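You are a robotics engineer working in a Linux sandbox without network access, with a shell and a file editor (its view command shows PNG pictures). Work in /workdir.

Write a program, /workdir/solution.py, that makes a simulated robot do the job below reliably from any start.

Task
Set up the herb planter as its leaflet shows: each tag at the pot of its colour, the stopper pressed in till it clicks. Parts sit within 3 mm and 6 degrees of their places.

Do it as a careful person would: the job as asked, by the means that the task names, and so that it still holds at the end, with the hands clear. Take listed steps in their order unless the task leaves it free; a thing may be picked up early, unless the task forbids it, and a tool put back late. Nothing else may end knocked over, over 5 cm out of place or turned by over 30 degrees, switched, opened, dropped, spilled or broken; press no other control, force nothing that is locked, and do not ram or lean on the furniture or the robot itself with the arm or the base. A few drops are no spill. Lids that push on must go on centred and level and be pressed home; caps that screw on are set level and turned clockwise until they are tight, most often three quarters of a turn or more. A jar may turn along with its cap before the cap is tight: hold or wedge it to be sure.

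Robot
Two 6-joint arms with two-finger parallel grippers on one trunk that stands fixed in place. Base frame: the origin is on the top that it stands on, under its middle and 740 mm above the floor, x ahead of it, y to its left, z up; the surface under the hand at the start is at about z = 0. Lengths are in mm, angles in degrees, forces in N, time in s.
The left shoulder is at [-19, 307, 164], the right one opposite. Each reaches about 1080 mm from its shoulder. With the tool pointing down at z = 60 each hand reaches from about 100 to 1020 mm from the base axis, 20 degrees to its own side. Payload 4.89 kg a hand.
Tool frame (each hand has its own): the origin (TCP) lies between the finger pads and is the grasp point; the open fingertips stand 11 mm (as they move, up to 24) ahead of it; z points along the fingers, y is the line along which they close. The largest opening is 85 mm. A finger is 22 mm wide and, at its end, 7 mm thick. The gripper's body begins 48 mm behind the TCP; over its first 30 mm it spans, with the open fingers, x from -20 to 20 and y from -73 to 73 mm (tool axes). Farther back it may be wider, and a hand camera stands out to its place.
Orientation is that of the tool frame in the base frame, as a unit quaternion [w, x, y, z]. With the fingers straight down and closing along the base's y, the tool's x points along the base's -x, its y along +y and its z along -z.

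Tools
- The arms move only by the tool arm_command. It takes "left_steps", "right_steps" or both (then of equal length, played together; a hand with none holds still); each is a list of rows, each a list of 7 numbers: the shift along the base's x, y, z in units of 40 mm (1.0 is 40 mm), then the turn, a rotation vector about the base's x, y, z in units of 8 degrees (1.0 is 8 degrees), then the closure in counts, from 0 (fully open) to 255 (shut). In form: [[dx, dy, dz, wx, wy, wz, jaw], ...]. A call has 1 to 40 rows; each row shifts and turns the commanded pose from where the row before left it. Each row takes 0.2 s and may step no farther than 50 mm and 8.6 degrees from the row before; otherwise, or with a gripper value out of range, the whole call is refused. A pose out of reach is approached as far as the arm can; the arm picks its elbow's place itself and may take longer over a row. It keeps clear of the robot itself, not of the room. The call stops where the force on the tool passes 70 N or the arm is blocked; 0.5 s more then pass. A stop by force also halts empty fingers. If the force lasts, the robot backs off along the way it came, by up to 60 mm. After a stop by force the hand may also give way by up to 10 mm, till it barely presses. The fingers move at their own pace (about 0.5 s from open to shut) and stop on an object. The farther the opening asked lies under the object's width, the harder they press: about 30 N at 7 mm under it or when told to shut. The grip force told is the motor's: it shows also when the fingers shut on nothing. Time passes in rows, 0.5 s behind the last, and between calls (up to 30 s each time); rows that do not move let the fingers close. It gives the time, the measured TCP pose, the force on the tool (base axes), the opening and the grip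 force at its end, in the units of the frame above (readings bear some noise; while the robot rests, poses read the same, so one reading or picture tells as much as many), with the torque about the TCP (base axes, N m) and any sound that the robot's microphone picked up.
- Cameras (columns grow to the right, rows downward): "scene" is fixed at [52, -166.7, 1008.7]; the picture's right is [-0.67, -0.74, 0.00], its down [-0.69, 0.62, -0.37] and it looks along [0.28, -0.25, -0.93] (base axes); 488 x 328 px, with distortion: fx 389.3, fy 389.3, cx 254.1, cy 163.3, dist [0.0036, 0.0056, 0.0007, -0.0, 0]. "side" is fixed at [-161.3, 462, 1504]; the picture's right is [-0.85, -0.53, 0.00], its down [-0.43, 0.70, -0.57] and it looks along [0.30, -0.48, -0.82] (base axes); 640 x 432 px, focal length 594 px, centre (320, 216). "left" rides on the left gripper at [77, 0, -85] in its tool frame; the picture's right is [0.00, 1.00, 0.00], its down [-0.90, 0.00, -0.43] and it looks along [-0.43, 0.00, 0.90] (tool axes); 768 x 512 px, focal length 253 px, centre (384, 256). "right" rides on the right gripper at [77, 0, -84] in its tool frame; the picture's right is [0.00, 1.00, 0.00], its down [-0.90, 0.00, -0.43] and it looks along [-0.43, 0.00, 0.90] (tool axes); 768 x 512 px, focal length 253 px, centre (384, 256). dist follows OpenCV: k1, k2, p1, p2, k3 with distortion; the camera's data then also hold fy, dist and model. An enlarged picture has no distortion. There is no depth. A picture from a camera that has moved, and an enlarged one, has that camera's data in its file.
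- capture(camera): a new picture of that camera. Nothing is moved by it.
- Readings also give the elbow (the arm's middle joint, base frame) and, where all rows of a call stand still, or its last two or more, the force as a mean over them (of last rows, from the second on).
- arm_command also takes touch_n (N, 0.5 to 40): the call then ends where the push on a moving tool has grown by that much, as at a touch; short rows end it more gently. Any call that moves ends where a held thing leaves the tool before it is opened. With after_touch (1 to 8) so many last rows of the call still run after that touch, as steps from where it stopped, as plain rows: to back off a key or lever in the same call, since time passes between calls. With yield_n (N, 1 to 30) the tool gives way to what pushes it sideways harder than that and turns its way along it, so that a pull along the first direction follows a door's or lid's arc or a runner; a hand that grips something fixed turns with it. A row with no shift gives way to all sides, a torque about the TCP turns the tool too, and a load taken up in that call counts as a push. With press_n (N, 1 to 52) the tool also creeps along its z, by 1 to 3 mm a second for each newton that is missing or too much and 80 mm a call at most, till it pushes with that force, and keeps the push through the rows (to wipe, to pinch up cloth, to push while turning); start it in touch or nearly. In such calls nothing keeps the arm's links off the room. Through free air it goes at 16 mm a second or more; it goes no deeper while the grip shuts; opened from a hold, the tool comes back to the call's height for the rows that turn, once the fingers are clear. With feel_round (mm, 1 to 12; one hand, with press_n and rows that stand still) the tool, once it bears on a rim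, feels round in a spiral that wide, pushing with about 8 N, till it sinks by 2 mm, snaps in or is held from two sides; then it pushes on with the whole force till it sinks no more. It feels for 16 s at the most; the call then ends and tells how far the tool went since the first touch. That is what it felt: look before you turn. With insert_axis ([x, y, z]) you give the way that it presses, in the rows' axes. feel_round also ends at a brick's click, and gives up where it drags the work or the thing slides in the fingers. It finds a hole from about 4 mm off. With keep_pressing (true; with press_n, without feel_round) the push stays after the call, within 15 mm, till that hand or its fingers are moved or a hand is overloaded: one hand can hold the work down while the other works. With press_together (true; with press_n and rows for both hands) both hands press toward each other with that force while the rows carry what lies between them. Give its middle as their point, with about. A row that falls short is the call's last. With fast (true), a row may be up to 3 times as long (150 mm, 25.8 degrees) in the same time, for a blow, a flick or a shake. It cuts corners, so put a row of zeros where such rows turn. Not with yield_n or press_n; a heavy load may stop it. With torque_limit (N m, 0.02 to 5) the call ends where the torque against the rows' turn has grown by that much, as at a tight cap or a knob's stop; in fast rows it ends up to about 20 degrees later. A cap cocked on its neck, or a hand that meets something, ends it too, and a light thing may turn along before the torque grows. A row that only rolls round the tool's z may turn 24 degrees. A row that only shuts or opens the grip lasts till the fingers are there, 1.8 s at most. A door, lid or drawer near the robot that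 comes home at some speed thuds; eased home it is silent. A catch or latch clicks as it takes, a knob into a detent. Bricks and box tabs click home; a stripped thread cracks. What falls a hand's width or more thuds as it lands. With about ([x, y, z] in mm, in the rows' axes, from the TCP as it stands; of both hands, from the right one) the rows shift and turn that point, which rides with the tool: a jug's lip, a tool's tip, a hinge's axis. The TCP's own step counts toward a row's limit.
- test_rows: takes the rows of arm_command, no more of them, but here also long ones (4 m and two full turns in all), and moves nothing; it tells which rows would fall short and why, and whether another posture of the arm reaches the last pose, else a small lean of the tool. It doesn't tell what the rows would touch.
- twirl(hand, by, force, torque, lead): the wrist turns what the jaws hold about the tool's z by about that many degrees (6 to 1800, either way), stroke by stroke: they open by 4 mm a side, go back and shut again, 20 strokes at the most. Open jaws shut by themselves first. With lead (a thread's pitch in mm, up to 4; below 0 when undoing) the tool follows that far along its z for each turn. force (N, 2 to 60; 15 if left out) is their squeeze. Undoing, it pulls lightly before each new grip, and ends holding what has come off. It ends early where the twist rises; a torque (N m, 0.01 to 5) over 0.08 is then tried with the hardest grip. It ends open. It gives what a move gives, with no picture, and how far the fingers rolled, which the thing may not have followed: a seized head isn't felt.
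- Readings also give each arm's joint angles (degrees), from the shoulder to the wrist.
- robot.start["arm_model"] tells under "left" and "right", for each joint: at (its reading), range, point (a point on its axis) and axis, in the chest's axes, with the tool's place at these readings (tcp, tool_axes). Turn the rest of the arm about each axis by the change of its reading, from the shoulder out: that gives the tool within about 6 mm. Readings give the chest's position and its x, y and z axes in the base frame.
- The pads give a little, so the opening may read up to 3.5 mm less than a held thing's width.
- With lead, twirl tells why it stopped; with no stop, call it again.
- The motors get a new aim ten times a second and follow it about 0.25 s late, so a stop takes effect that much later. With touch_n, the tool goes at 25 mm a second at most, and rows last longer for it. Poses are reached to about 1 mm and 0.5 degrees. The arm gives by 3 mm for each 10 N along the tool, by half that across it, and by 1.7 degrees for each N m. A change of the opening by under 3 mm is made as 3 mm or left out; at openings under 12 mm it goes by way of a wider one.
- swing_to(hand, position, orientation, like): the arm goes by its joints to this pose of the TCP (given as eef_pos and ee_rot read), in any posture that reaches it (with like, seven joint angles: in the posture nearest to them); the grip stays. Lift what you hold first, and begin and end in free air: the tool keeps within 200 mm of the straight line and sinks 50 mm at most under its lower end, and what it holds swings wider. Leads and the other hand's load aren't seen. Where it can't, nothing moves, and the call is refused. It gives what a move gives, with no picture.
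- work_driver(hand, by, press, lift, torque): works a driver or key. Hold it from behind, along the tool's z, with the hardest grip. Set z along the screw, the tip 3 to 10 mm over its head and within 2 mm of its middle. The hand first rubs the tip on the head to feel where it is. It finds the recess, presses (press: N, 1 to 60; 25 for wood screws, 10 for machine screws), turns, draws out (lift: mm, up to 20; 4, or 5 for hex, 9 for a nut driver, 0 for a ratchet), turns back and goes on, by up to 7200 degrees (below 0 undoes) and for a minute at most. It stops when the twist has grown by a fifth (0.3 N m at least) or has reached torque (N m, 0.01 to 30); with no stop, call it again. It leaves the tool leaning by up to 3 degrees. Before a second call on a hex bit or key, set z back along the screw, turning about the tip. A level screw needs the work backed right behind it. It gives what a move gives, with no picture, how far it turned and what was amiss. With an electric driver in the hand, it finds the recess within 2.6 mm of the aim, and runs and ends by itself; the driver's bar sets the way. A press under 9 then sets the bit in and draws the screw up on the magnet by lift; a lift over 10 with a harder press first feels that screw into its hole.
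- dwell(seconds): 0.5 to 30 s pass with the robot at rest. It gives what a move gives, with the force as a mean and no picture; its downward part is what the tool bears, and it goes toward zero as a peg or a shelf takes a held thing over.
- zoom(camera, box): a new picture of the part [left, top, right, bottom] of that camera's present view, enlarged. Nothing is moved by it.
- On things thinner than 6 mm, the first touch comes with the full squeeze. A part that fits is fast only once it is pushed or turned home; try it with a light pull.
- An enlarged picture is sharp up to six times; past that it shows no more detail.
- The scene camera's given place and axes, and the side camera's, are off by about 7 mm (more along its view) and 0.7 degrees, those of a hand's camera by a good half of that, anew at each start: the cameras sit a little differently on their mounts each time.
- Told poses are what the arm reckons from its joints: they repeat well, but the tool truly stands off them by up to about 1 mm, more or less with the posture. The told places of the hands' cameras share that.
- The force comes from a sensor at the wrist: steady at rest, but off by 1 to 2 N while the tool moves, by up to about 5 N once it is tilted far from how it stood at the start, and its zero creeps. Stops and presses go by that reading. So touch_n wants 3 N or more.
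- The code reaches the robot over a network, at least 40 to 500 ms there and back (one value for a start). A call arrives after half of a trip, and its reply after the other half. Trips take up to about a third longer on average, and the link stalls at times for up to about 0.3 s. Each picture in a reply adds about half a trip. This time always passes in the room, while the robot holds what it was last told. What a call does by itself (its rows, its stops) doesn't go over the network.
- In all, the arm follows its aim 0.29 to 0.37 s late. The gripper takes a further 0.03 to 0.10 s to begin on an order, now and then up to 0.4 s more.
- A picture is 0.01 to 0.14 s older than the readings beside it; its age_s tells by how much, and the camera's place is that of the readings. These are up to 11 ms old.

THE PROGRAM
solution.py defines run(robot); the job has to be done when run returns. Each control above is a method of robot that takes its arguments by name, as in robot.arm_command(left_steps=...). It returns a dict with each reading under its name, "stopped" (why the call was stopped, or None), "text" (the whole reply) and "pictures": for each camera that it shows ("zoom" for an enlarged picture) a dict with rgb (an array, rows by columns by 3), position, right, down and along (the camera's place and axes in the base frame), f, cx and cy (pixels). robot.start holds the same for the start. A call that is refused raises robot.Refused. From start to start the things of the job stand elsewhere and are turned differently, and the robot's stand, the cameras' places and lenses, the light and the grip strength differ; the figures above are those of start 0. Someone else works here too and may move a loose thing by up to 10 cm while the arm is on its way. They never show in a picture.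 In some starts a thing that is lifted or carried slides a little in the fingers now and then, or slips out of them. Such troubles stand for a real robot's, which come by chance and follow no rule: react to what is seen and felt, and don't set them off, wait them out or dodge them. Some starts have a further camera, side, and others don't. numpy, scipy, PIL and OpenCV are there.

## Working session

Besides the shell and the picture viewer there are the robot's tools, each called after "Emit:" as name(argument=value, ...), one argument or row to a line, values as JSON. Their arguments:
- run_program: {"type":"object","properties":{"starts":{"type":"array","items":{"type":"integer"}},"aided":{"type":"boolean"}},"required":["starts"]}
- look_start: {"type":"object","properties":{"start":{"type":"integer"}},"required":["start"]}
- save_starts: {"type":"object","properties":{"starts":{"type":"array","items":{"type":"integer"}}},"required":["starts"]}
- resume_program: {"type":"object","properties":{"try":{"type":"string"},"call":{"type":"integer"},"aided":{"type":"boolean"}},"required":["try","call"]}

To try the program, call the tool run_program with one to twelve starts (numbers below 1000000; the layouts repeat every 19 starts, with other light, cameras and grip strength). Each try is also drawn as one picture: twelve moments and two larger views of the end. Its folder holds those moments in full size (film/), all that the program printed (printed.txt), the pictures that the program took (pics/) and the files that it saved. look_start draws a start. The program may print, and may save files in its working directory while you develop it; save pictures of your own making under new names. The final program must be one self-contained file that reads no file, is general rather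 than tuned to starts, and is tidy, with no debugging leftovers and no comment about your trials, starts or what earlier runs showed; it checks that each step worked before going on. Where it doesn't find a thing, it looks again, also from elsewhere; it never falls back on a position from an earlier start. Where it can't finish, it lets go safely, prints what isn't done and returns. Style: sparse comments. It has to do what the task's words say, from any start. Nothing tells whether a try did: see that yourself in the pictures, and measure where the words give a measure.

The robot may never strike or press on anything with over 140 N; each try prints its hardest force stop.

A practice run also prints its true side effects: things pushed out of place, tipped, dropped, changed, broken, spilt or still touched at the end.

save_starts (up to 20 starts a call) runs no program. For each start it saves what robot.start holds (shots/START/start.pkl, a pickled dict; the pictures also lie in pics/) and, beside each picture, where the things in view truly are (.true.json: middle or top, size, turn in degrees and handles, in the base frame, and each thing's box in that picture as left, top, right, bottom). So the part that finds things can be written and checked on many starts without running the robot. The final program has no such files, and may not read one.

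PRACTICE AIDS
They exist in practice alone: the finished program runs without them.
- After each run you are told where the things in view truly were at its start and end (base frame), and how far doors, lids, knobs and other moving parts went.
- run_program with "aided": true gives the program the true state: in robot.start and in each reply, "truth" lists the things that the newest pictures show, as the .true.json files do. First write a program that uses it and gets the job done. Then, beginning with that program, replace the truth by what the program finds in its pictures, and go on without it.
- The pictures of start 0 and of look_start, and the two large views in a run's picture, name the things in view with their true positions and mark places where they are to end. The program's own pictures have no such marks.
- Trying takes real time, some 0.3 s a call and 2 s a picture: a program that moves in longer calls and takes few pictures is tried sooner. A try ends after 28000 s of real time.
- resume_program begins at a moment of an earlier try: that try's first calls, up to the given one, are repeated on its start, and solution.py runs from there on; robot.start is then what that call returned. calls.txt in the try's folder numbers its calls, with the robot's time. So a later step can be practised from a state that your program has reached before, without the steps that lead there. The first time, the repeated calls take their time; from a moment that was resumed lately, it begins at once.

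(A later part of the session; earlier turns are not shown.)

```bash
cd /workdir; python3 -c "
import pickle,json,glob
import cv2,scipy,numpy; print(cv2.__version__,scipy.__version__,numpy.__version__)
for s in range(19):
    d=pickle.load(open(f'shots/{s}/start.pkl','rb'))
    print('---',s,d['left_eef_pos'],d['right_eef_pos'],d['left_ee_rot'],d['right_ee_rot'],d['chest position'],list(d['pictures']), d['pictures']['scene']['position'])
    T={}
    for f in glob.glob(f'shots/{s}/pics/*.true.json'):
        for t in json.load(open(f))['things']: T[t['name']]=t
    for n in sorted(T):
        t=T[n]
        if any(w in n for w in ['planter','pot','tag','gauge','stopper']): print('   ',n,t['centre'],t['size'],t['yaw'],t['tilt'])
    print('   others',[(n,T[n]['centre']) for n in T if not any(w in n for w in ['planter','pot','tag','gauge','stopper'])])
"
```

```text
4.12.0 1.16.1 2.3.5
--- 0 [473.6, -33.8, 292.4] [369.2, -490.6, 321.8] [0.0, -0.001, 1.0, 0.0] [0.0, 0.0, 1.0, 0.0] [-0.1, -0.0, 164.2] ['scene', 'right', 'left', 'side'] [  52.  -166.7 1008.7]
    blue chive pot [426.0, -145.0, 57.0] [56.0, 56.0, 114.0] -35.0 0
    blue chive tag [239.0, -666.0, 27.0] [40.0, 5.0, 44.0] -89.0 0
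    filler stopper [417.0, -746.0, 12.0] [25.0, 25.0, 24.0] 95.0 0
    gauge float [300.0, -609.0, 41.0] [14.0, 14.0, 72.0] -89.0 0
    gauge tube [374.0, -727.0, 31.0] [22.0, 22.0, 62.0] 70.0 0
    orange basil pot [309.0, -116.0, 46.0] [56.0, 56.0, 92.0] -33.0 0
    orange basil tag [238.0, -611.0, 27.0] [40.0, 5.0, 44.0] -89.0 0
    planter deck [302.0, -355.0, 9.0] [290.0, 102.0, 17.0] -90.0 0
    planter parts holder [270.0, -610.0, 12.0] [170.0, 120.0, 23.0] -89.0 0
    planter tank [433.0, -360.0, 34.0] [290.0, 102.0, 68.0] -90.0 0
    yellow thyme pot [162.0, -204.0, 44.0] [56.0, 56.0, 88.0] -142.0 0
    yellow thyme tag [237.0, -556.0, 27.0] [40.0, 5.0, 44.0] -89.0 0
   others [('return spring', [428.0, 157.0, 40.0]), ('spring holder', [428.0, 130.0, 16.0]), ('post cap', [333.0, 125.0, 10.0])]
--- 1 [473.1, -44.2, 288.4] [358.0, -432.0, 306.4] [0.0, -0.001, 1.0, 0.0] [-0.001, 0.0, 1.0, 0.0] [-0.0, -0.0, 164.0] ['scene', 'right', 'left', 'side'] [-127.5   20.4 1402. ]
    blue chive pot [423.0, 40.0, 57.0] [56.0, 56.0, 114.0] -21.0 0
    blue chive tag [353.0, -540.0, 27.0] [40.0, 5.0, 44.0] -81.0 0
    filler stopper [457.0, -527.0, 12.0] [25.0, 25.0, 24.0] 79.0 0
    gauge float [406.0, -476.0, 41.0] [14.0, 14.0, 72.0] -81.0 0
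    gauge tube [242.0, -392.0, 31.0] [22.0, 22.0, 62.0] -3.0 0
    herb planter leaflet [572.0, -227.0, 133.0] [420.0, 193.0, 265.0] -90.0 0
    orange basil pot [305.0, 111.0, 46.0] [56.0, 56.0, 92.0] -132.0 0
    orange basil tag [345.0, -486.0, 27.0] [40.0, 5.0, 44.0] -81.0 0
    planter deck [127.0, -153.0, 9.0] [290.0, 102.0, 17.0] 5.0 0
    planter parts holder [376.0, -481.0, 12.0] [170.0, 120.0, 23.0] -81.0 0
    planter tank [383.0, -210.0, 34.0] [290.0, 102.0, 68.0] -90.0 0
    yellow thyme pot [198.0, 25.0, 44.0] [56.0, 56.0, 88.0] -101.0 0
    yellow thyme tag [336.0, -431.0, 27.0] [40.0, 5.0, 44.0] -81.0 0
   others [('return spring', [378.0, 307.0, 40.0]), ('spring holder', [378.0, 280.0, 16.0])]
--- 2 [560.8, -14.1, 302.7] [304.0, -471.9, 333.6] [0.0, 0.0, 1.0, 0.0] [0.0, 0.0, 1.0, -0.001] [-0.0, 0.0, 164.0] ['scene', 'right', 'left', 'side'] [-101.5  -25.5  834.3]
    blue chive pot [421.0, 76.0, 57.0] [56.0, 56.0, 114.0] -152.0 0
    blue chive tag [289.0, -473.0, 27.0] [40.0, 5.0, 44.0] -98.0 0
    filler stopper [396.0, -474.0, 12.0] [25.0, 25.0, 24.0] -126.0 0
    gauge float [358.0, -427.0, 41.0] [14.0, 14.0, 72.0] -98.0 0
    gauge tube [334.0, -550.0, 31.0] [22.0, 22.0, 62.0] 55.0 0
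    herb planter leaflet [616.0, -176.0, 133.0] [420.0, 193.0, 265.0] -86.0 0
    orange basil pot [369.0, 183.0, 46.0] [56.0, 56.0, 92.0] -82.0 0
    orange basil tag [297.0, -419.0, 27.0] [40.0, 5.0, 44.0] -98.0 0
    planter deck [191.0, -173.0, 9.0] [290.0, 102.0, 17.0] 132.0 0
    planter parts holder [328.0, -423.0, 12.0] [170.0, 120.0, 23.0] -98.0 0
    planter tank [433.0, -160.0, 34.0] [290.0, 102.0, 68.0] -90.0 0
    yellow thyme pot [332.0, 59.0, 44.0] [56.0, 56.0, 88.0] 177.0 0
    yellow thyme tag [304.0, -364.0, 27.0] [40.0, 5.0, 44.0] -98.0 0
   others [('return spring', [428.0, 303.0, 40.0])]
--- 3 [561.0, 0.0, 314.9] [335.2, -450.4, 350.2] [0.0, 0.0, 1.0, 0.0] [0.001, -0.001, 1.0, -0.001] [-0.0, -0.2, 164.1] ['scene', 'right', 'left', 'side'] [-115.  -141.4 1391.1]
    blue chive pot [421.0, 113.0, 57.0] [56.0, 56.0, 114.0] -13.0 0
    blue chive tag [306.0, -477.0, 27.0] [40.0, 5.0, 44.0] -93.0 0
    filler stopper [365.0, -553.0, 12.0] [25.0, 25.0, 24.0] -64.0 0
    gauge float [371.0, -425.0, 41.0] [14.0, 14.0, 72.0] -93.0 0
    gauge tube [324.0, -301.0, 31.0] [22.0, 22.0, 62.0] -82.0 0
    herb planter leaflet [635.0, -145.0, 133.0] [420.0, 193.0, 265.0] -89.0 0
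    orange basil pot [246.0, 220.0, 46.0] [56.0, 56.0, 92.0] -2.0 0
    orange basil tag [309.0, -422.0, 27.0] [40.0, 5.0, 44.0] -93.0 0
    planter deck [179.0, -168.0, 9.0] [290.0, 102.0, 17.0] 63.0 0
    planter parts holder [341.0, -423.0, 12.0] [170.0, 120.0, 23.0] -93.0 0
    planter tank [433.0, -160.0, 34.0] [290.0, 102.0, 68.0] -90.0 0
    yellow thyme pot [292.0, 104.0, 44.0] [56.0, 56.0, 88.0] -19.0 0
    yellow thyme tag [312.0, -367.0, 27.0] [40.0, 5.0, 44.0] -93.0 0
   others [('return spring', [428.0, 303.0, 40.0])]
--- 4 [553.1, -92.7, 288.0] [393.9, -505.1, 254.6] [0.0, 0.0, 1.0, -0.001] [0.0, -0.001, 1.0, -0.001] [0.1, 0.1, 164.0] ['scene', 'right', 'left', 'side'] [   9.8 -138.8 1038.5]
    blue chive pot [502.0, 27.0, 57.0] [56.0, 56.0, 114.0] -68.0 0
    blue chive tag [339.0, -526.0, 27.0] [40.0, 5.0, 44.0] -89.0 0
    filler stopper [326.0, -601.0, 12.0] [25.0, 25.0, 24.0] -154.0 0
    gauge float [399.0, -470.0, 41.0] [14.0, 14.0, 72.0] -89.0 0
    gauge tube [296.0, -333.0, 31.0] [22.0, 22.0, 62.0] 32.0 0
    herb planter leaflet [565.0, -273.0, 133.0] [420.0, 193.0, 265.0] -86.0 0
    orange basil pot [349.0, 106.0, 46.0] [56.0, 56.0, 92.0] -29.0 0
    orange basil tag [337.0, -471.0, 27.0] [40.0, 5.0, 44.0] -89.0 0
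    planter deck [131.0, -175.0, 9.0] [290.0, 102.0, 17.0] -163.0 0
    planter parts holder [369.0, -470.0, 12.0] [170.0, 120.0, 23.0] -89.0 0
    planter tank [383.0, -210.0, 34.0] [290.0, 102.0, 68.0] -90.0 0
    yellow thyme pot [225.0, 58.0, 44.0] [56.0, 56.0, 88.0] 86.0 0
    yellow thyme tag [336.0, -416.0, 27.0] [40.0, 5.0, 44.0] -89.0 0
   others []
--- 5 [383.6, -63.4, 337.4] [348.3, -516.0, 270.7] [0.0, -0.001, 1.0, 0.0] [0.0, -0.002, 1.0, -0.002] [-0.1, 0.1, 164.1] ['scene', 'right', 'left', 'side'] [ 535.4 -147.1 1364.5]
    blue chive pot [371.0, 54.0, 57.0] [56.0, 56.0, 114.0] -1.0 0
    blue chive tag [324.0, -475.0, 27.0] [40.0, 5.0, 44.0] -88.0 0
    filler stopper [343.0, -532.0, 12.0] [25.0, 25.0, 24.0] -136.0 0
    gauge float [384.0, -418.0, 41.0] [14.0, 14.0, 72.0] -88.0 0
    gauge tube [236.0, -311.0, 31.0] [22.0, 22.0, 62.0] 136.0 0
    herb planter leaflet [646.0, -131.0, 133.0] [420.0, 193.0, 265.0] -90.0 0
    orange basil pot [369.0, 144.0, 46.0] [56.0, 56.0, 92.0] 79.0 0
    orange basil tag [322.0, -420.0, 27.0] [40.0, 5.0, 44.0] -88.0 0
    planter deck [151.0, -162.0, 9.0] [290.0, 102.0, 17.0] -161.0 0
    planter parts holder [354.0, -419.0, 12.0] [170.0, 120.0, 23.0] -88.0 0
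    planter tank [433.0, -160.0, 34.0] [290.0, 102.0, 68.0] -90.0 0
    yellow thyme pot [277.0, 124.0, 44.0] [56.0, 56.0, 88.0] 103.0 0
    yellow thyme tag [320.0, -365.0, 27.0] [40.0, 5.0, 44.0] -88.0 0
   others []
--- 6 [472.0, -49.4, 260.7] [308.8, -469.2, 322.2] [0.0, -0.001, 1.0, 0.0] [0.0, 0.0, 1.0, -0.001] [0.2, 0.1, 163.9] ['scene', 'right', 'left', 'side'] [  35.8   55.  1025.1]
    blue chive pot [450.0, 70.0, 57.0] [56.0, 56.0, 114.0] -132.0 0
    blue chive tag [290.0, -469.0, 27.0] [40.0, 5.0, 44.0] -98.0 0
    filler stopper [399.0, -541.0, 12.0] [25.0, 25.0, 24.0] 84.0 0
    gauge float [359.0, -424.0, 41.0] [14.0, 14.0, 72.0] -98.0 0
    gauge tube [516.0, -460.0, 31.0] [22.0, 22.0, 62.0] 138.0 0
    herb planter leaflet [645.0, -62.0, 133.0] [420.0, 193.0, 265.0] -91.0 0
    orange basil pot [355.0, 186.0, 46.0] [56.0, 56.0, 92.0] 122.0 0
    orange basil tag [297.0, -415.0, 27.0] [40.0, 5.0, 44.0] -98.0 0
    planter deck [221.0, -162.0, 9.0] [290.0, 102.0, 17.0] 38.0 0
    planter parts holder [329.0, -419.0, 12.0] [170.0, 120.0, 23.0] -98.0 0
    planter tank [433.0, -160.0, 34.0] [290.0, 102.0, 68.0] -90.0 0
    yellow thyme pot [244.0, 65.0, 44.0] [56.0, 56.0, 88.0] -124.0 0
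    yellow thyme tag [305.0, -361.0, 27.0] [40.0, 5.0, 44.0] -98.0 0
   others [('return spring', [428.0, 303.0, 40.0])]
--- 7 [474.2, -18.5, 261.3] [153.9, -668.2, 398.9] [0.0, 0.0, 1.0, -0.001] [0.0, 0.0, 1.0, 0.0] [-0.2, 0.1, 164.0] ['scene', 'right', 'left', 'side'] [ 452.9 -508.4 1064.8]
    blue chive pot [564.0, 83.0, 57.0] [56.0, 56.0, 114.0] 134.0 0
    blue chive tag [385.0, -591.0, 27.0] [40.0, 5.0, 44.0] -102.0 0
    filler stopper [504.0, -602.0, 12.0] [25.0, 25.0, 24.0] 80.0 90
    gauge float [457.0, -550.0, 41.0] [14.0, 14.0, 72.0] -102.0 0
    gauge tube [181.0, -480.0, 31.0] [22.0, 22.0, 62.0] 77.0 0
    herb planter leaflet [637.0, -246.0, 133.0] [420.0, 193.0, 265.0] -86.0 0
    orange basil pot [306.0, 115.0, 46.0] [56.0, 56.0, 92.0] -101.0 0
    orange basil tag [397.0, -537.0, 27.0] [40.0, 5.0, 44.0] -102.0 0
    planter deck [207.0, -207.0, 9.0] [290.0, 102.0, 17.0] 63.0 0
    planter tank [433.0, -260.0, 34.0] [290.0, 102.0, 68.0] -90.0 0
    yellow thyme pot [268.0, 16.0, 44.0] [56.0, 56.0, 88.0] -95.0 0
    yellow thyme tag [408.0, -483.0, 27.0] [40.0, 5.0, 44.0] -102.0 0
   others [('return spring', [428.0, 257.0, 40.0]), ('spring holder', [428.0, 230.0, 16.0]), ('post cap', [333.0, 225.0, 10.0])]
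--- 8 [559.3, -44.3, 316.8] [329.9, -453.9, 339.0] [0.0, 0.0, 1.0, 0.0] [0.0, 0.0, 1.0, -0.002] [-0.1, 0.0, 164.0] ['scene', 'right', 'left', 'side'] [  91.6  -18.9 1037.4]
    blue chive pot [558.0, 132.0, 57.0] [56.0, 56.0, 114.0] -105.0 0
    blue chive tag [314.0, -514.0, 27.0] [40.0, 5.0, 44.0] -87.0 0
    filler stopper [433.0, -485.0, 12.0] [25.0, 25.0, 24.0] 127.0 0
    gauge float [373.0, -456.0, 41.0] [14.0, 14.0, 72.0] -87.0 0
    gauge tube [170.0, -360.0, 31.0] [22.0, 22.0, 62.0] -22.0 0
    herb planter leaflet [607.0, -156.0, 133.0] [420.0, 193.0, 265.0] -91.0 0
    orange basil pot [408.0, 93.0, 46.0] [56.0, 56.0, 92.0] -34.0 0
    orange basil tag [311.0, -459.0, 27.0] [40.0, 5.0, 44.0] -87.0 0
    planter deck [193.0, -185.0, 9.0] [290.0, 102.0, 17.0] 43.0 0
    planter parts holder [343.0, -457.0, 12.0] [170.0, 120.0, 23.0] -87.0 0
    planter tank [433.0, -160.0, 34.0] [290.0, 102.0, 68.0] -90.0 0
    yellow thyme pot [304.0, 16.0, 44.0] [56.0, 56.0, 88.0] 154.0 0
    yellow thyme tag [309.0, -404.0, 27.0] [40.0, 5.0, 44.0] -87.0 0
   others []
--- 9 [466.6, -90.9, 289.8] [321.5, -460.2, 303.5] [0.001, -0.002, 1.0, -0.001] [0.0, -0.001, 1.0, 0.0] [-0.0, 0.0, 163.9] ['scene', 'right', 'left', 'side'] [  13.   -97.5 1108.7]
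    blue chive pot [391.0, 120.0, 57.0] [56.0, 56.0, 114.0] -106.0 0
    blue chive tag [272.0, -414.0, 27.0] [40.0, 5.0, 44.0] -99.0 0
    filler stopper [329.0, -486.0, 12.0] [25.0, 25.0, 24.0] 13.0 0
    gauge float [342.0, -369.0, 41.0] [14.0, 14.0, 72.0] -99.0 0
    gauge tube [483.0, -486.0, 31.0] [22.0, 22.0, 62.0] -35.0 0
    herb planter leaflet [595.0, -131.0, 133.0] [420.0, 193.0, 265.0] -89.0 0
    orange basil pot [359.0, 261.0, 46.0] [56.0, 56.0, 92.0] -94.0 0
    orange basil tag [281.0, -359.0, 27.0] [40.0, 5.0, 44.0] -99.0 0
    planter deck [195.0, -75.0, 9.0] [290.0, 102.0, 17.0] 86.0 0
    planter parts holder [313.0, -365.0, 12.0] [170.0, 120.0, 23.0] -99.0 0
    planter tank [383.0, -110.0, 34.0] [290.0, 102.0, 68.0] -90.0 0
    yellow thyme pot [197.0, 229.0, 44.0] [56.0, 56.0, 88.0] 30.0 0
    yellow thyme tag [290.0, -305.0, 27.0] [40.0, 5.0, 44.0] -99.0 0
   others []
--- 10 [560.1, -32.8, 301.9] [371.8, -474.6, 298.0] [0.0, 0.0, 1.0, 0.0] [0.0, -0.001, 1.0, 0.0] [-0.1, -0.1, 164.0] ['scene', 'right', 'left', 'side'] [  79.1 -252.4 1018.5]
    blue chive pot [444.0, 38.0, 57.0] [56.0, 56.0, 114.0] -86.0 0
    blue chive tag [316.0, -470.0, 27.0] [40.0, 5.0, 44.0] -88.0 0
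    filler stopper [382.0, -541.0, 12.0] [25.0, 25.0, 24.0] 14.0 0
    gauge float [375.0, -413.0, 41.0] [14.0, 14.0, 72.0] -88.0 0
    gauge tube [174.0, -308.0, 31.0] [22.0, 22.0, 62.0] -153.0 0
    herb planter leaflet [620.0, -150.0, 133.0] [420.0, 193.0, 265.0] -93.0 0
    orange basil pot [283.0, 21.0, 46.0] [56.0, 56.0, 92.0] -169.0 0
    orange basil tag [314.0, -415.0, 27.0] [40.0, 5.0, 44.0] -88.0 0
    planter deck [180.0, -148.0, 9.0] [290.0, 102.0, 17.0] -12.0 0
    planter parts holder [346.0, -414.0, 12.0] [170.0, 120.0, 23.0] -88.0 0
    planter tank [433.0, -160.0, 34.0] [290.0, 102.0, 68.0] -90.0 0
    yellow thyme pot [177.0, 4.0, 44.0] [56.0, 56.0, 88.0] 102.0 0
    yellow thyme tag [311.0, -360.0, 27.0] [40.0, 5.0, 44.0] -88.0 0
   others [('return spring', [428.0, 303.0, 40.0])]
--- 11 [386.6, -37.1, 329.2] [326.4, -345.6, 276.8] [0.002, 0.0, 1.0, 0.002] [0.001, 0.001, 1.0, 0.0] [0.0, -0.0, 164.1] ['scene', 'right', 'left', 'side'] [ 28.2  80.9 983. ]
    blue chive pot [329.0, 128.0, 57.0] [56.0, 56.0, 114.0] 52.0 0
    blue chive tag [317.0, -457.0, 27.0] [40.0, 5.0, 44.0] -62.0 0
    filler stopper [372.0, -429.0, 26.0] [25.0, 25.0, 24.0] -62.0 0
    gauge float [347.0, -380.0, 41.0] [14.0, 14.0, 72.0] -62.0 0
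    gauge tube [114.0, -162.0, 31.0] [22.0, 22.0, 62.0] -81.0 0
    herb planter leaflet [562.0, -180.0, 133.0] [420.0, 193.0, 265.0] -89.0 0
    orange basil pot [437.0, 186.0, 46.0] [56.0, 56.0, 92.0] -66.0 0
    orange basil tag [292.0, -409.0, 27.0] [40.0, 5.0, 44.0] -62.0 0
    planter deck [238.0, -110.0, 9.0] [290.0, 102.0, 17.0] -90.0 0
    planter parts holder [320.0, -394.0, 12.0] [170.0, 120.0, 23.0] -62.0 0
    planter tank [383.0, -110.0, 34.0] [290.0, 102.0, 68.0] -90.0 0
    yellow thyme pot [163.0, 123.0, 44.0] [56.0, 56.0, 88.0] 111.0 0
    yellow thyme tag [266.0, -360.0, 27.0] [40.0, 5.0, 44.0] -62.0 0
   others []
--- 12 [472.6, -45.6, 269.3] [337.6, -448.8, 296.5] [0.001, 0.001, 1.0, 0.001] [0.001, -0.002, 1.0, -0.002] [-0.0, -0.1, 163.8] ['scene', 'right', 'left', 'side'] [  82.9 -218.8 1053.8]
    blue chive pot [442.0, 77.0, 57.0] [56.0, 56.0, 114.0] 112.0 0
    blue chive tag [299.0, -479.0, 27.0] [40.0, 5.0, 44.0] -94.0 0
    filler stopper [374.0, -555.0, 12.0] [25.0, 25.0, 24.0] -153.0 0
    gauge float [365.0, -429.0, 41.0] [14.0, 14.0, 72.0] -94.0 0
    gauge tube [524.0, -414.0, 31.0] [22.0, 22.0, 62.0] -168.0 0
    herb planter leaflet [638.0, -161.0, 133.0] [420.0, 193.0, 265.0] -91.0 0
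    orange basil pot [286.0, 125.0, 46.0] [56.0, 56.0, 92.0] -93.0 0
    orange basil tag [303.0, -425.0, 27.0] [40.0, 5.0, 44.0] -94.0 0
    planter deck [165.0, -158.0, 9.0] [290.0, 102.0, 17.0] -110.0 0
    planter parts holder [335.0, -427.0, 12.0] [170.0, 120.0, 23.0] -94.0 0
    planter tank [433.0, -160.0, 34.0] [290.0, 102.0, 68.0] -90.0 0
    yellow thyme pot [171.0, 72.0, 44.0] [56.0, 56.0, 88.0] 53.0 0
    yellow thyme tag [307.0, -370.0, 27.0] [40.0, 5.0, 44.0] -94.0 0
   others [('return spring', [428.0, 303.0, 40.0])]
--- 13 [388.6, -0.8, 358.7] [326.5, -344.6, 278.4] [0.001, 0.0, 1.0, 0.0] [0.0, -0.001, 1.0, 0.0] [-0.0, 0.2, 163.9] ['scene', 'right', 'left', 'side'] [-181.3   -1.8 1380.9]
    blue chive pot [461.0, 163.0, 57.0] [56.0, 56.0, 114.0] 96.0 0
    blue chive tag [295.0, -435.0, 27.0] [40.0, 5.0, 44.0] -72.0 0
    filler stopper [341.0, -513.0, 12.0] [25.0, 25.0, 24.0] 118.0 0
    gauge float [337.0, -364.0, 41.0] [14.0, 14.0, 72.0] -72.0 0
    gauge tube [130.0, -290.0, 31.0] [22.0, 22.0, 62.0] 172.0 0
    herb planter leaflet [568.0, -118.0, 133.0] [420.0, 193.0, 265.0] -85.0 0
    orange basil pot [295.0, 260.0, 46.0] [56.0, 56.0, 92.0] 61.0 0
    orange basil tag [278.0, -383.0, 27.0] [40.0, 5.0, 44.0] -72.0 0
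    planter deck [193.0, -95.0, 9.0] [290.0, 102.0, 17.0] -78.0 0
    planter parts holder [308.0, -373.0, 12.0] [170.0, 120.0, 23.0] -72.0 0
    planter tank [383.0, -110.0, 34.0] [290.0, 102.0, 68.0] -90.0 0
    yellow thyme pot [208.0, 170.0, 44.0] [56.0, 56.0, 88.0] -174.0 0
    yellow thyme tag [261.0, -330.0, 27.0] [40.0, 5.0, 44.0] -72.0 0
   others []
--- 14 [471.0, -60.5, 284.5] [486.0, -510.4, 352.2] [0.0, -0.001, 1.0, 0.0] [0.0, -0.001, 1.0, 0.0] [0.2, -0.1, 164.0] ['scene', 'right', 'left', 'side'] [  49.2  -93.6 1062.5]
    blue chive pot [368.0, 35.0, 57.0] [56.0, 56.0, 114.0] -109.0 0
    blue chive tag [317.0, -536.0, 27.0] [40.0, 5.0, 44.0] -101.0 0
    filler stopper [301.0, -615.0, 12.0] [25.0, 25.0, 24.0] 87.0 0
    gauge float [388.0, -494.0, 41.0] [14.0, 14.0, 72.0] -101.0 0
    gauge tube [237.0, -556.0, 31.0] [22.0, 22.0, 62.0] 126.0 0
    herb planter leaflet [561.0, -114.0, 133.0] [420.0, 193.0, 265.0] -92.0 0
    orange basil pot [354.0, 139.0, 46.0] [56.0, 56.0, 92.0] 52.0 0
    orange basil tag [327.0, -483.0, 27.0] [40.0, 5.0, 44.0] -101.0 0
    planter deck [160.0, -202.0, 9.0] [290.0, 102.0, 17.0] 119.0 0
    planter parts holder [359.0, -489.0, 12.0] [170.0, 120.0, 23.0] -101.0 0
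    planter tank [383.0, -210.0, 34.0] [290.0, 102.0, 68.0] -90.0 0
    yellow thyme pot [232.0, 30.0, 44.0] [56.0, 56.0, 88.0] 148.0 0
    yellow thyme tag [338.0, -429.0, 27.0] [40.0, 5.0, 44.0] -101.0 0
   others [('return spring', [378.0, 253.0, 40.0]), ('spring holder', [378.0, 280.0, 16.0])]
--- 15 [383.6, -58.9, 322.7] [309.4, -468.3, 285.1] [0.0, 0.0, 1.0, 0.0] [0.0, 0.0, 1.0, 0.0] [0.1, -0.0, 164.0] ['scene', 'right', 'left', 'side'] [ 40.2 122.8 977.1]
    blue chive pot [373.0, 79.0, 57.0] [56.0, 56.0, 114.0] -180.0 0
    blue chive tag [332.0, -424.0, 27.0] [40.0, 5.0, 44.0] -90.0 0
    filler stopper [324.0, -486.0, 12.0] [25.0, 25.0, 24.0] 76.0 0
    gauge float [393.0, -369.0, 41.0] [14.0, 14.0, 72.0] -90.0 0
    gauge tube [255.0, -366.0, 31.0] [22.0, 22.0, 62.0] -55.0 0
    herb planter leaflet [559.0, -59.0, 133.0] [420.0, 193.0, 265.0] -86.0 0
    orange basil pot [368.0, 165.0, 46.0] [56.0, 56.0, 92.0] 12.0 0
    orange basil tag [331.0, -369.0, 27.0] [40.0, 5.0, 44.0] -90.0 0
    planter deck [208.0, -114.0, 9.0] [290.0, 102.0, 17.0] -81.0 0
    planter parts holder [363.0, -369.0, 12.0] [170.0, 120.0, 23.0] -90.0 0
    planter tank [383.0, -110.0, 34.0] [290.0, 102.0, 68.0] -90.0 0
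    yellow thyme pot [247.0, 155.0, 44.0] [56.0, 56.0, 88.0] 73.0 0
    yellow thyme tag [331.0, -314.0, 27.0] [40.0, 5.0, 44.0] -90.0 0
   others []
--- 16 [387.5, -5.3, 358.9] [317.9, -462.8, 323.3] [-0.002, 0.003, 1.0, 0.003] [0.0, -0.001, 1.0, -0.001] [-0.2, 0.1, 163.9] ['scene', 'right', 'left', 'side'] [ -22.9   42.2 1037.6]
    blue chive pot [412.0, 173.0, 57.0] [56.0, 56.0, 114.0] -93.0 0
    blue chive tag [310.0, -433.0, 27.0] [40.0, 5.0, 44.0] -93.0 0
    filler stopper [416.0, -419.0, 12.0] [25.0, 25.0, 24.0] -92.0 0
    gauge float [375.0, -382.0, 41.0] [14.0, 14.0, 72.0] -93.0 0
    gauge tube [247.0, -484.0, 31.0] [22.0, 22.0, 62.0] 158.0 0
    herb planter leaflet [583.0, -82.0, 133.0] [420.0, 193.0, 265.0] -92.0 0
    orange basil pot [438.0, 257.0, 46.0] [56.0, 56.0, 92.0] 67.0 0
    orange basil tag [313.0, -378.0, 27.0] [40.0, 5.0, 44.0] -93.0 0
    planter deck [197.0, -117.0, 9.0] [290.0, 102.0, 17.0] -116.0 0
    planter parts holder [345.0, -380.0, 12.0] [170.0, 120.0, 23.0] -93.0 0
    planter tank [383.0, -110.0, 34.0] [290.0, 102.0, 68.0] -90.0 0
    yellow thyme pot [201.0, 109.0, 44.0] [56.0, 56.0, 88.0] -79.0 0
    yellow thyme tag [315.0, -324.0, 27.0] [40.0, 5.0, 44.0] -93.0 0
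   others []
--- 17 [386.8, -38.4, 324.8] [281.6, -382.1, 313.6] [0.0, 0.0, 1.0, 0.0] [0.001, 0.0, 1.0, 0.0] [0.1, -0.1, 164.1] ['scene', 'right', 'left', 'side'] [ -68.5   63.6 1036.4]
    blue chive pot [293.0, 112.0, 57.0] [56.0, 56.0, 114.0] 162.0 0
    blue chive tag [322.0, -444.0, 27.0] [40.0, 5.0, 44.0] -89.0 0
    filler stopper [439.0, -445.0, 12.0] [25.0, 25.0, 24.0] -77.0 90
    gauge float [383.0, -388.0, 41.0] [14.0, 14.0, 72.0] -89.0 0
    gauge tube [101.0, -123.0, 31.0] [22.0, 22.0, 62.0] 21.0 0
    herb planter leaflet [574.0, -29.0, 133.0] [420.0, 193.0, 265.0] -95.0 0
    orange basil pot [381.0, 270.0, 46.0] [56.0, 56.0, 92.0] 104.0 0
    orange basil tag [321.0, -389.0, 27.0] [40.0, 5.0, 44.0] -89.0 0
    planter deck [238.0, -111.0, 9.0] [290.0, 102.0, 17.0] 86.0 0
    planter parts holder [353.0, -388.0, 12.0] [170.0, 120.0, 23.0] -89.0 0
    planter tank [383.0, -110.0, 34.0] [290.0, 102.0, 68.0] -90.0 0
    yellow thyme pot [237.0, 212.0, 44.0] [56.0, 56.0, 88.0] 43.0 0
    yellow thyme tag [320.0, -334.0, 27.0] [40.0, 5.0, 44.0] -89.0 0
   others []
--- 18 [475.1, -24.7, 264.9] [161.5, -674.2, 359.0] [0.0, -0.001, 1.0, 0.0] [0.001, -0.001, 1.0, -0.001] [0.2, 0.0, 163.9] ['scene', 'right', 'left', 'side'] [ 365.6 -442.9 1055. ]
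    blue chive pot [418.0, -38.0, 57.0] [56.0, 56.0, 114.0] -3.0 0
    blue chive tag [305.0, -578.0, 27.0] [40.0, 5.0, 44.0] -82.0 0
    filler stopper [350.0, -626.0, 13.0] [25.0, 25.0, 24.0] 2.0 90
    gauge float [358.0, -514.0, 41.0] [14.0, 14.0, 72.0] -82.0 0
    gauge tube [195.0, -396.0, 31.0] [22.0, 22.0, 62.0] 105.0 0
    herb planter leaflet [629.0, -203.0, 133.0] [420.0, 193.0, 265.0] -93.0 0
    orange basil pot [354.0, 111.0, 46.0] [56.0, 56.0, 92.0] 97.0 0
    orange basil tag [297.0, -523.0, 27.0] [40.0, 5.0, 44.0] -82.0 0
    planter deck [197.0, -203.0, 9.0] [290.0, 102.0, 17.0] 120.0 0
    planter tank [433.0, -260.0, 34.0] [290.0, 102.0, 68.0] -90.0 0
    yellow thyme pot [316.0, 19.0, 44.0] [56.0, 56.0, 88.0] -23.0 0
    yellow thyme tag [289.0, -469.0, 27.0] [40.0, 5.0, 44.0] -82.0 0
   others [('return spring', [428.0, 257.0, 40.0]), ('spring holder', [428.0, 230.0, 16.0]), ('post cap', [333.0, 225.0, 10.0])]
```

```bash
cd /workdir; python3 -c "
import cv2,numpy as np
for cam in ['scene','right','left']:
  for k in range(0,19,6):
    ims=[cv2.resize(cv2.imread(f'shots/{s}/pics/000_{cam}.png'),(660,440),interpolation=cv2.INTER_CUBIC) for s in range(k,min(k+6,19))]
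    while len(ims)<6: ims.append(ims[0]*0)
    cv2.imwrite(f'/tmp/m_{cam}_{k}.png',np.vstack([np.hstack(ims[:3]),np.hstack(ims[3:])]))
"
```

```text
(no output)
```

View /tmp/m_scene_0.png

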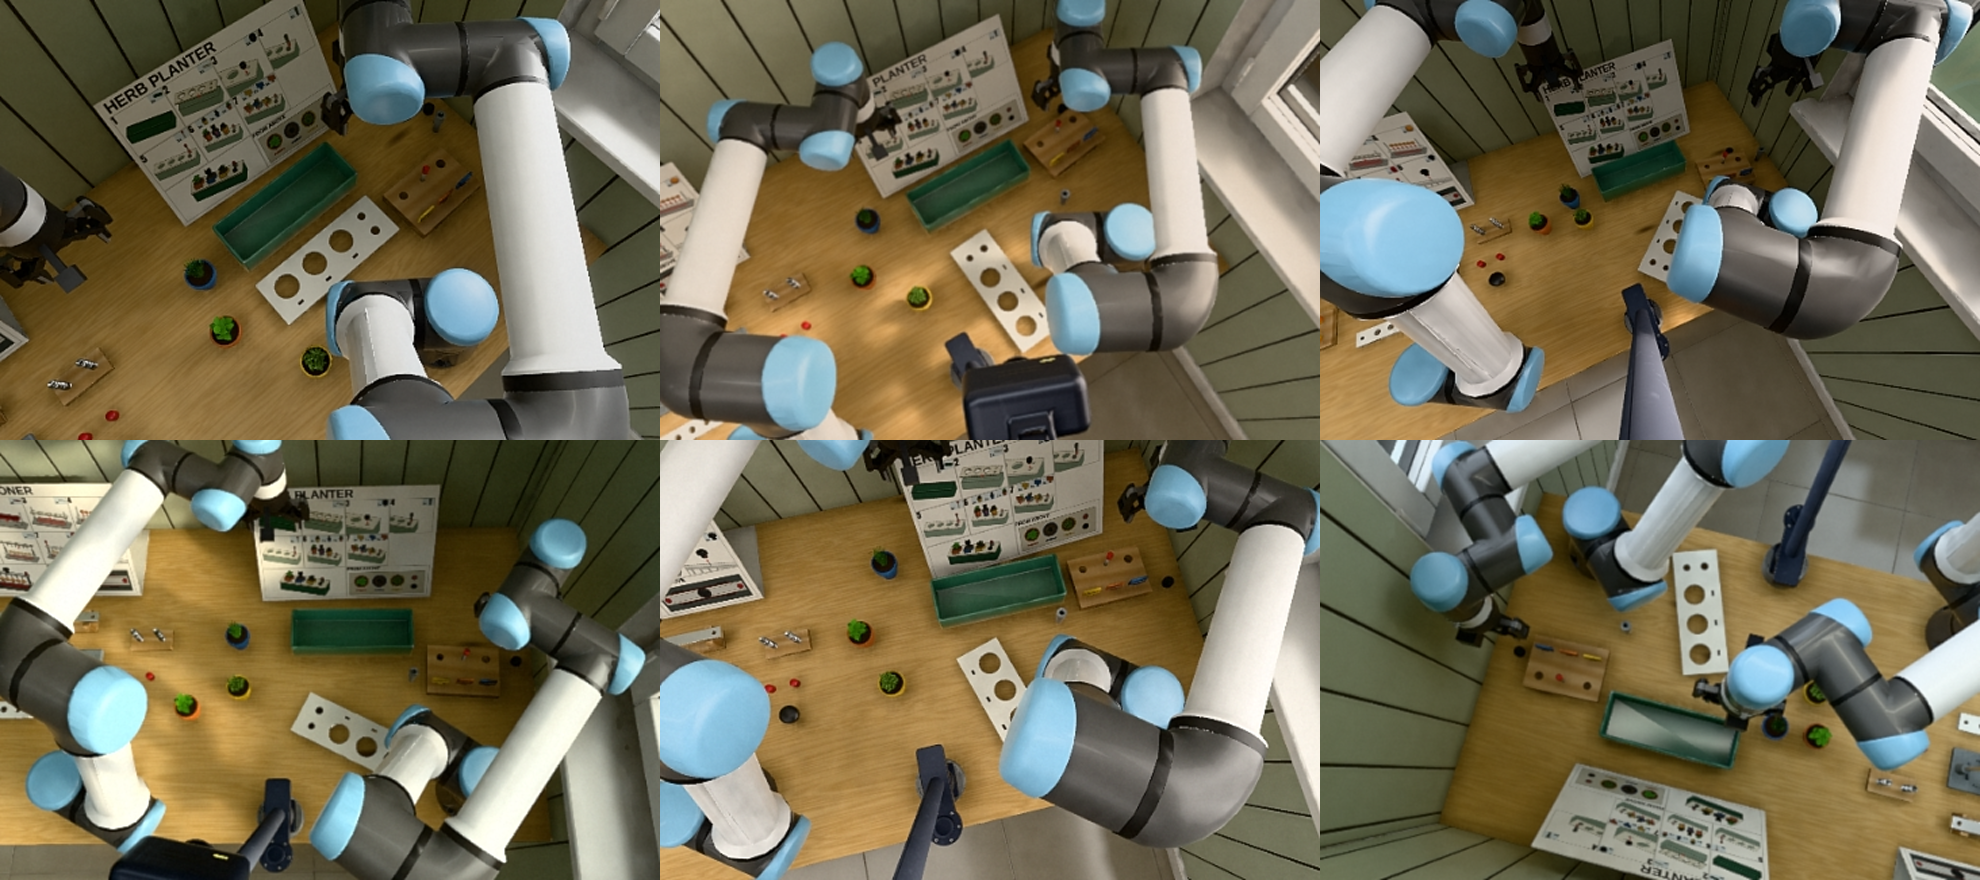

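View /tmp/m_right_6.png

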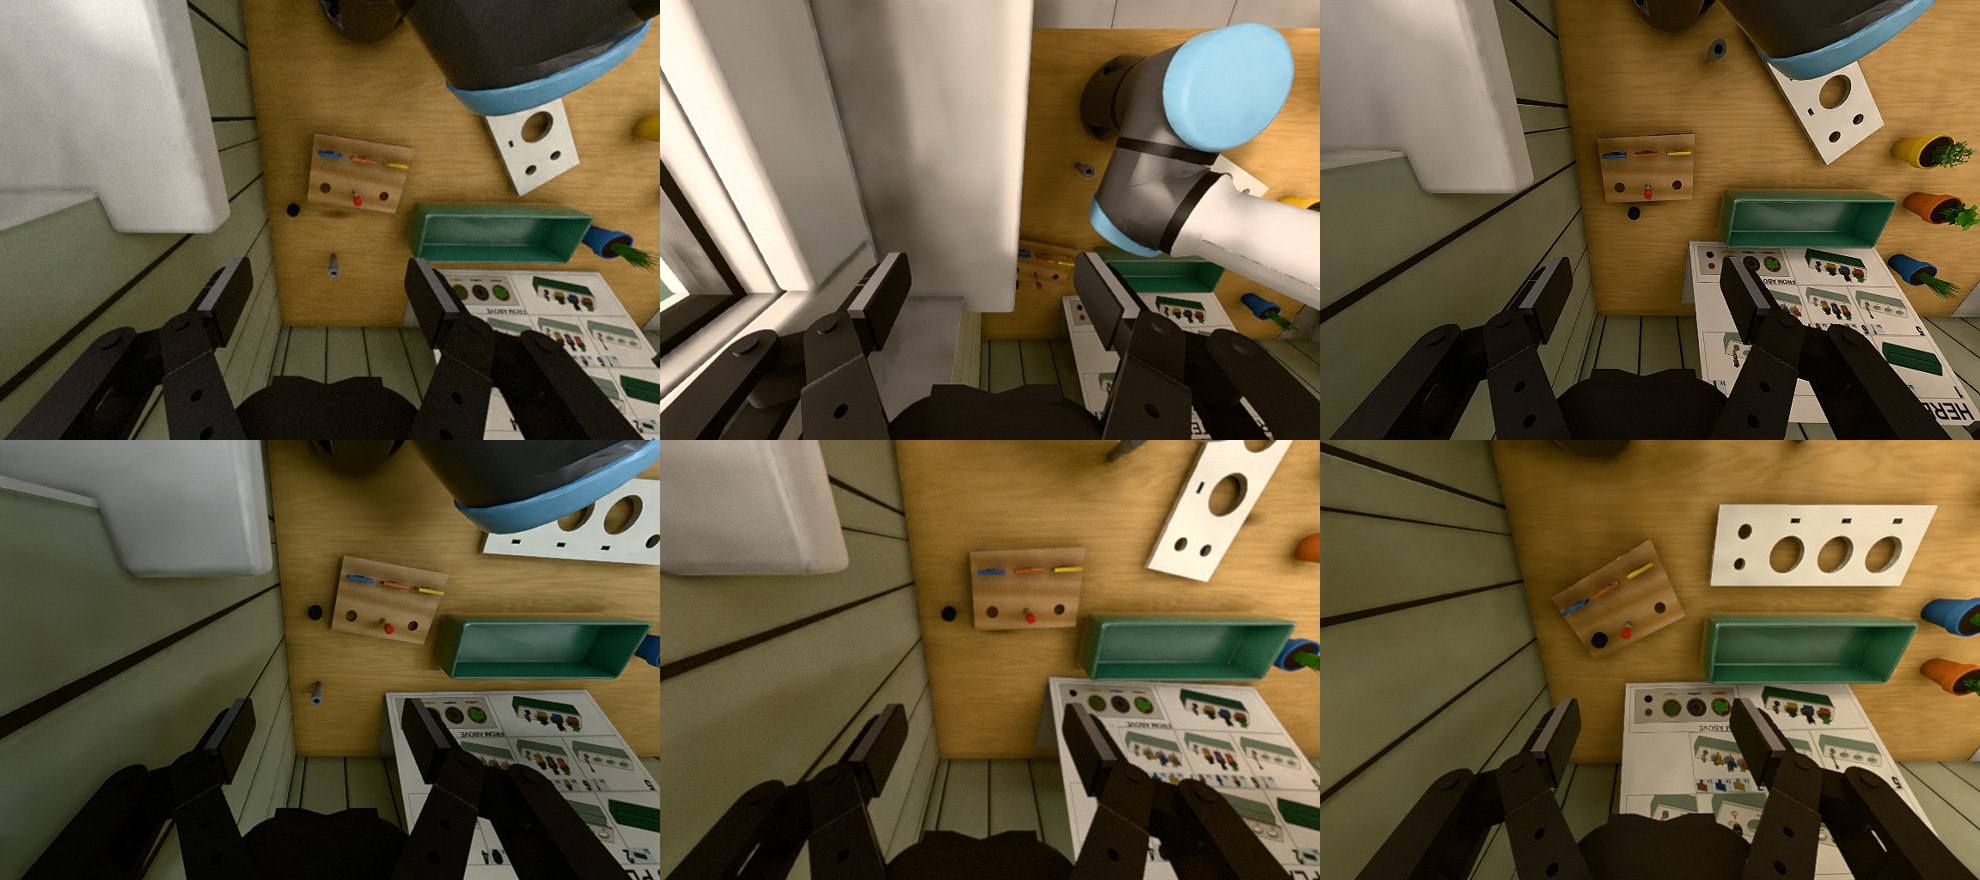

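```bash
cd /workdir; cat > solution.py <<'EOF'
import cv2
def run(robot):
    def z(cam,box,name):
        r=robot.zoom(camera=cam,box=box)
        p=r['pictures']['zoom']
        print(name,p['rgb'].shape,{k:v for k,v in p.items() if k!='rgb'})
        cv2.imwrite(name+'.png',p['rgb'][...,::-1])
        return r
    r=z('scene',[60,0,260,170],'leaf_all')
    print(r['text'])
    z('scene',[65,45,165,125],'leaf_a')
    z('scene',[130,0,240,80],'leaf_b')
    z('scene',[110,80,210,170],'leaf_c')
    z('scene',[165,50,265,130],'leaf_d')
    z('right',[290,270,610,490],'leaf_r')
    z('right',[190,40,390,240],'parts')
    z('right',[370,80,620,290],'deck')
    print([m for m in dir(robot) if not m.startswith('_')])
EOF
```

```text
(no output)
```

Emit:
run_program(
  starts=[0],
  aided=true,
)

```text
start 0: the program ran to its end; ended at 3 s after 8 calls; force stops 0; side effects: none; picture: runs/002_start0/film.png
truly, at the start (base frame, mm): planter deck middle [302.0, -355.0, 9.0], turned -90.0 degrees; orange basil pot middle [309.0, -116.0, 46.0], turned -33.0 degrees; orange basil tag middle [238.0, -611.0, 27.0], turned -89.0 degrees; blue chive pot middle [426.0, -145.0, 57.0], turned -35.0 degrees; blue chive tag middle [239.0, -666.0, 27.0], turned -89.0 degrees; yellow thyme pot middle [162.0, -204.0, 44.0], turned -142.0 degrees; yellow thyme tag middle [237.0, -556.0, 27.0], turned -89.0 degrees; gauge tube middle [374.0, -727.0, 31.0], turned 70.0 degrees; gauge float middle [300.0, -609.0, 41.0], turned -89.0 degrees; filler stopper middle [417.0, -746.0, 12.0], turned 95.0 degrees; return spring middle [428.0, 103.0, 40.0], turned -90.0 degrees; return spring middle [428.0, 157.0, 40.0], turned -90.0 degrees; planter tank middle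 [433.0, -360.0, 34.0], turned -90.0 degrees; spring holder middle [428.0, 130.0, 16.0], turned -90.0 degrees; planter parts holder middle [270.0, -610.0, 12.0], turned -89.0 degrees; post cap middle [333.0, 125.0, 10.0], turned -90.0 degrees
truly, at the end (base frame, mm): planter deck middle [302.0, -355.0, 9.0], turned -90.0 degrees; orange basil pot middle [309.0, -116.0, 46.0], turned -33.0 degrees; orange basil tag middle [238.0, -611.0, 27.0], turned -89.0 degrees; blue chive pot middle [426.0, -145.0, 57.0], turned -35.0 degrees; blue chive tag middle [239.0, -666.0, 27.0], turned -89.0 degrees; yellow thyme pot middle [162.0, -204.0, 44.0], turned -142.0 degrees; yellow thyme tag middle [237.0, -556.0, 27.0], turned -89.0 degrees; gauge tube middle [374.0, -727.0, 31.0], turned 70.0 degrees; gauge float middle [300.0, -609.0, 41.0], turned -89.0 degrees; filler stopper middle [417.0, -746.0, 12.0], turned 95.0 degrees; return spring middle [428.0, 103.0, 40.0], turned -90.0 degrees; return spring middle [428.0, 157.0, 40.0], turned -90.0 degrees; planter tank middle [433.0, -360.0, 34.0], turned -90.0 degrees; spring holder middle [428.0, 130.0, 16.0], turned -90.0 degrees; planter parts holder middle [270.0, -610.0, 12.0], turned -89.0 degrees; post cap middle [333.0, 125.0, 10.0], turned -90.0 degrees
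leaf_all (327, 488, 3) {'position': array([  52. , -166.7, 1008.7]), 'right': array([-0.6671, -0.745 ,  0.    ]), 'down': array([-0.6913,  0.619 , -0.3726]), 'along': array([ 0.2776, -0.2486, -0.928 ]), 'f': 750.0, 'cx': 425.0, 'cy': 314.5, 'age_s': 0.05}
1.93 times; it has an f, cx and cy of its own
leaf_a (327, 488, 3) {'position': array([  52. , -166.7, 1008.7]), 'right': array([-0.6671, -0.745 ,  0.    ]), 'down': array([-0.6913,  0.619 , -0.3726]), 'along': array([ 0.2776, -0.2486, -0.928 ]), 'f': 1594.0, 'cx': 813.0, 'cy': 484.3, 'age_s': 0.081}
leaf_b (327, 488, 3) {'position': array([  52. , -166.7, 1008.7]), 'right': array([-0.6671, -0.745 ,  0.    ]), 'down': array([-0.6913,  0.619 , -0.3726]), 'along': array([ 0.2776, -0.2486, -0.928 ]), 'f': 1594.0, 'cx': 526.8, 'cy': 668.6, 'age_s': 0.073}
leaf_c (327, 488, 3) {'position': array([  52. , -166.7, 1008.7]), 'right': array([-0.6671, -0.745 ,  0.    ]), 'down': array([-0.6913,  0.619 , -0.3726]), 'along': array([ 0.2776, -0.2486, -0.928 ]), 'f': 1416.2, 'cx': 586.1, 'cy': 303.1, 'age_s': 0.048}
leaf_d (327, 488, 3) {'position': array([  52. , -166.7, 1008.7]), 'right': array([-0.6671, -0.745 ,  0.    ]), 'down': array([-0.6913,  0.619 , -0.3726]), 'along': array([ 0.2776, -0.2486, -0.928 ]), 'f': 1592.3, 'cx': 403.9, 'cy': 463.6, 'age_s': 0.069}
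leaf_r (512, 768, 3) {'position': array([ 291.9, -490.3,  404.8]), 'right': array([-9.e-04,  1.e+00,  2.e-04]), 'down': array([9.021e-01, 8.000e-04, 4.316e-01]), 'along': array([ 4.316e-01,  5.000e-04, -9.021e-01]), 'f': 589.3, 'cx': 230.4, 'cy': -32.6, 'age_s': 0.049}
parts (512, 768, 3) {'position': array([ 291.9, -490.3,  404.8]), 'right': array([-9.e-04,  1.e+00,  2.e-04]), 'down': array([9.021e-01, 8.000e-04, 4.316e-01]), 'along': array([ 4.316e-01,  5.000e-04, -9.021e-01]), 'f': 648.3, 'cx': 624.6, 'cy': 553.0, 'age_s': 0.051}
deck (512, 768, 3) {'position': array([ 291.9, -490.3,  404.8]), 'right': array([-9.e-04,  1.e+00,  2.e-04]), 'down': array([9.021e-01, 8.000e-04, 4.316e-01]), 'along': array([ 4.316e-01,  5.000e-04, -9.021e-01]), 'f': 617.4, 'cx': 113.4, 'cy': 429.1, 'age_s': 0.029}
['Refused', 'start']
```

```bash
cd /workdir; ls -R runs/002_start0; cat runs/002_start0/calls.txt; python3 -c "
import cv2,numpy as np
d='runs/002_start0/'
import glob
ims=[cv2.resize(cv2.imread(glob.glob(d+'**/leaf_'+k+'.png',recursive=True)[0]),None,fx=2,fy=2,interpolation=cv2.INTER_CUBIC) for k in 'abcd']
cv2.imwrite('/tmp/a.png',np.vstack([np.hstack(ims[:2]),np.hstack(ims[2:])]))
ims=[cv2.imread(glob.glob(d+'**/'+k+'.png',recursive=True)[0]) for k in ['parts','deck']]
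cv2.imwrite('/tmp/b.png',np.hstack(ims))
"
```

```text
runs/002_start0:
calls.txt
deck.png
film
film.png
leaf_a.png
leaf_all.png
leaf_b.png
leaf_c.png
leaf_d.png
leaf_r.png
parts.png
pics
printed.txt
solution.py

runs/002_start0/film:
00_0s.png
01_0s.png
02_0s.png
03_0s.png
04_0s.png
05_0s.png
06_3s.png
07_3s.png
08_3s.png
09_3s.png
10_3s.png
11_3s.png

runs/002_start0/pics:
000_left.json
000_left.png
000_right.json
000_right.png
000_scene.json
000_scene.png
000_side.json
000_side.png
001_zoom.json
001_zoom.png
002_zoom.json
002_zoom.png
003_zoom.json
003_zoom.png
004_zoom.json
004_zoom.png
005_zoom.json
005_zoom.png
006_zoom.json
006_zoom.png
007_zoom.json
007_zoom.png
008_zoom.json
008_zoom.png
1 0.2 s zoom
2 0.6 s zoom
3 1.0 s zoom
4 1.5 s zoom
5 1.9 s zoom
6 2.3 s zoom
7 2.7 s zoom
8 3.1 s zoom
```

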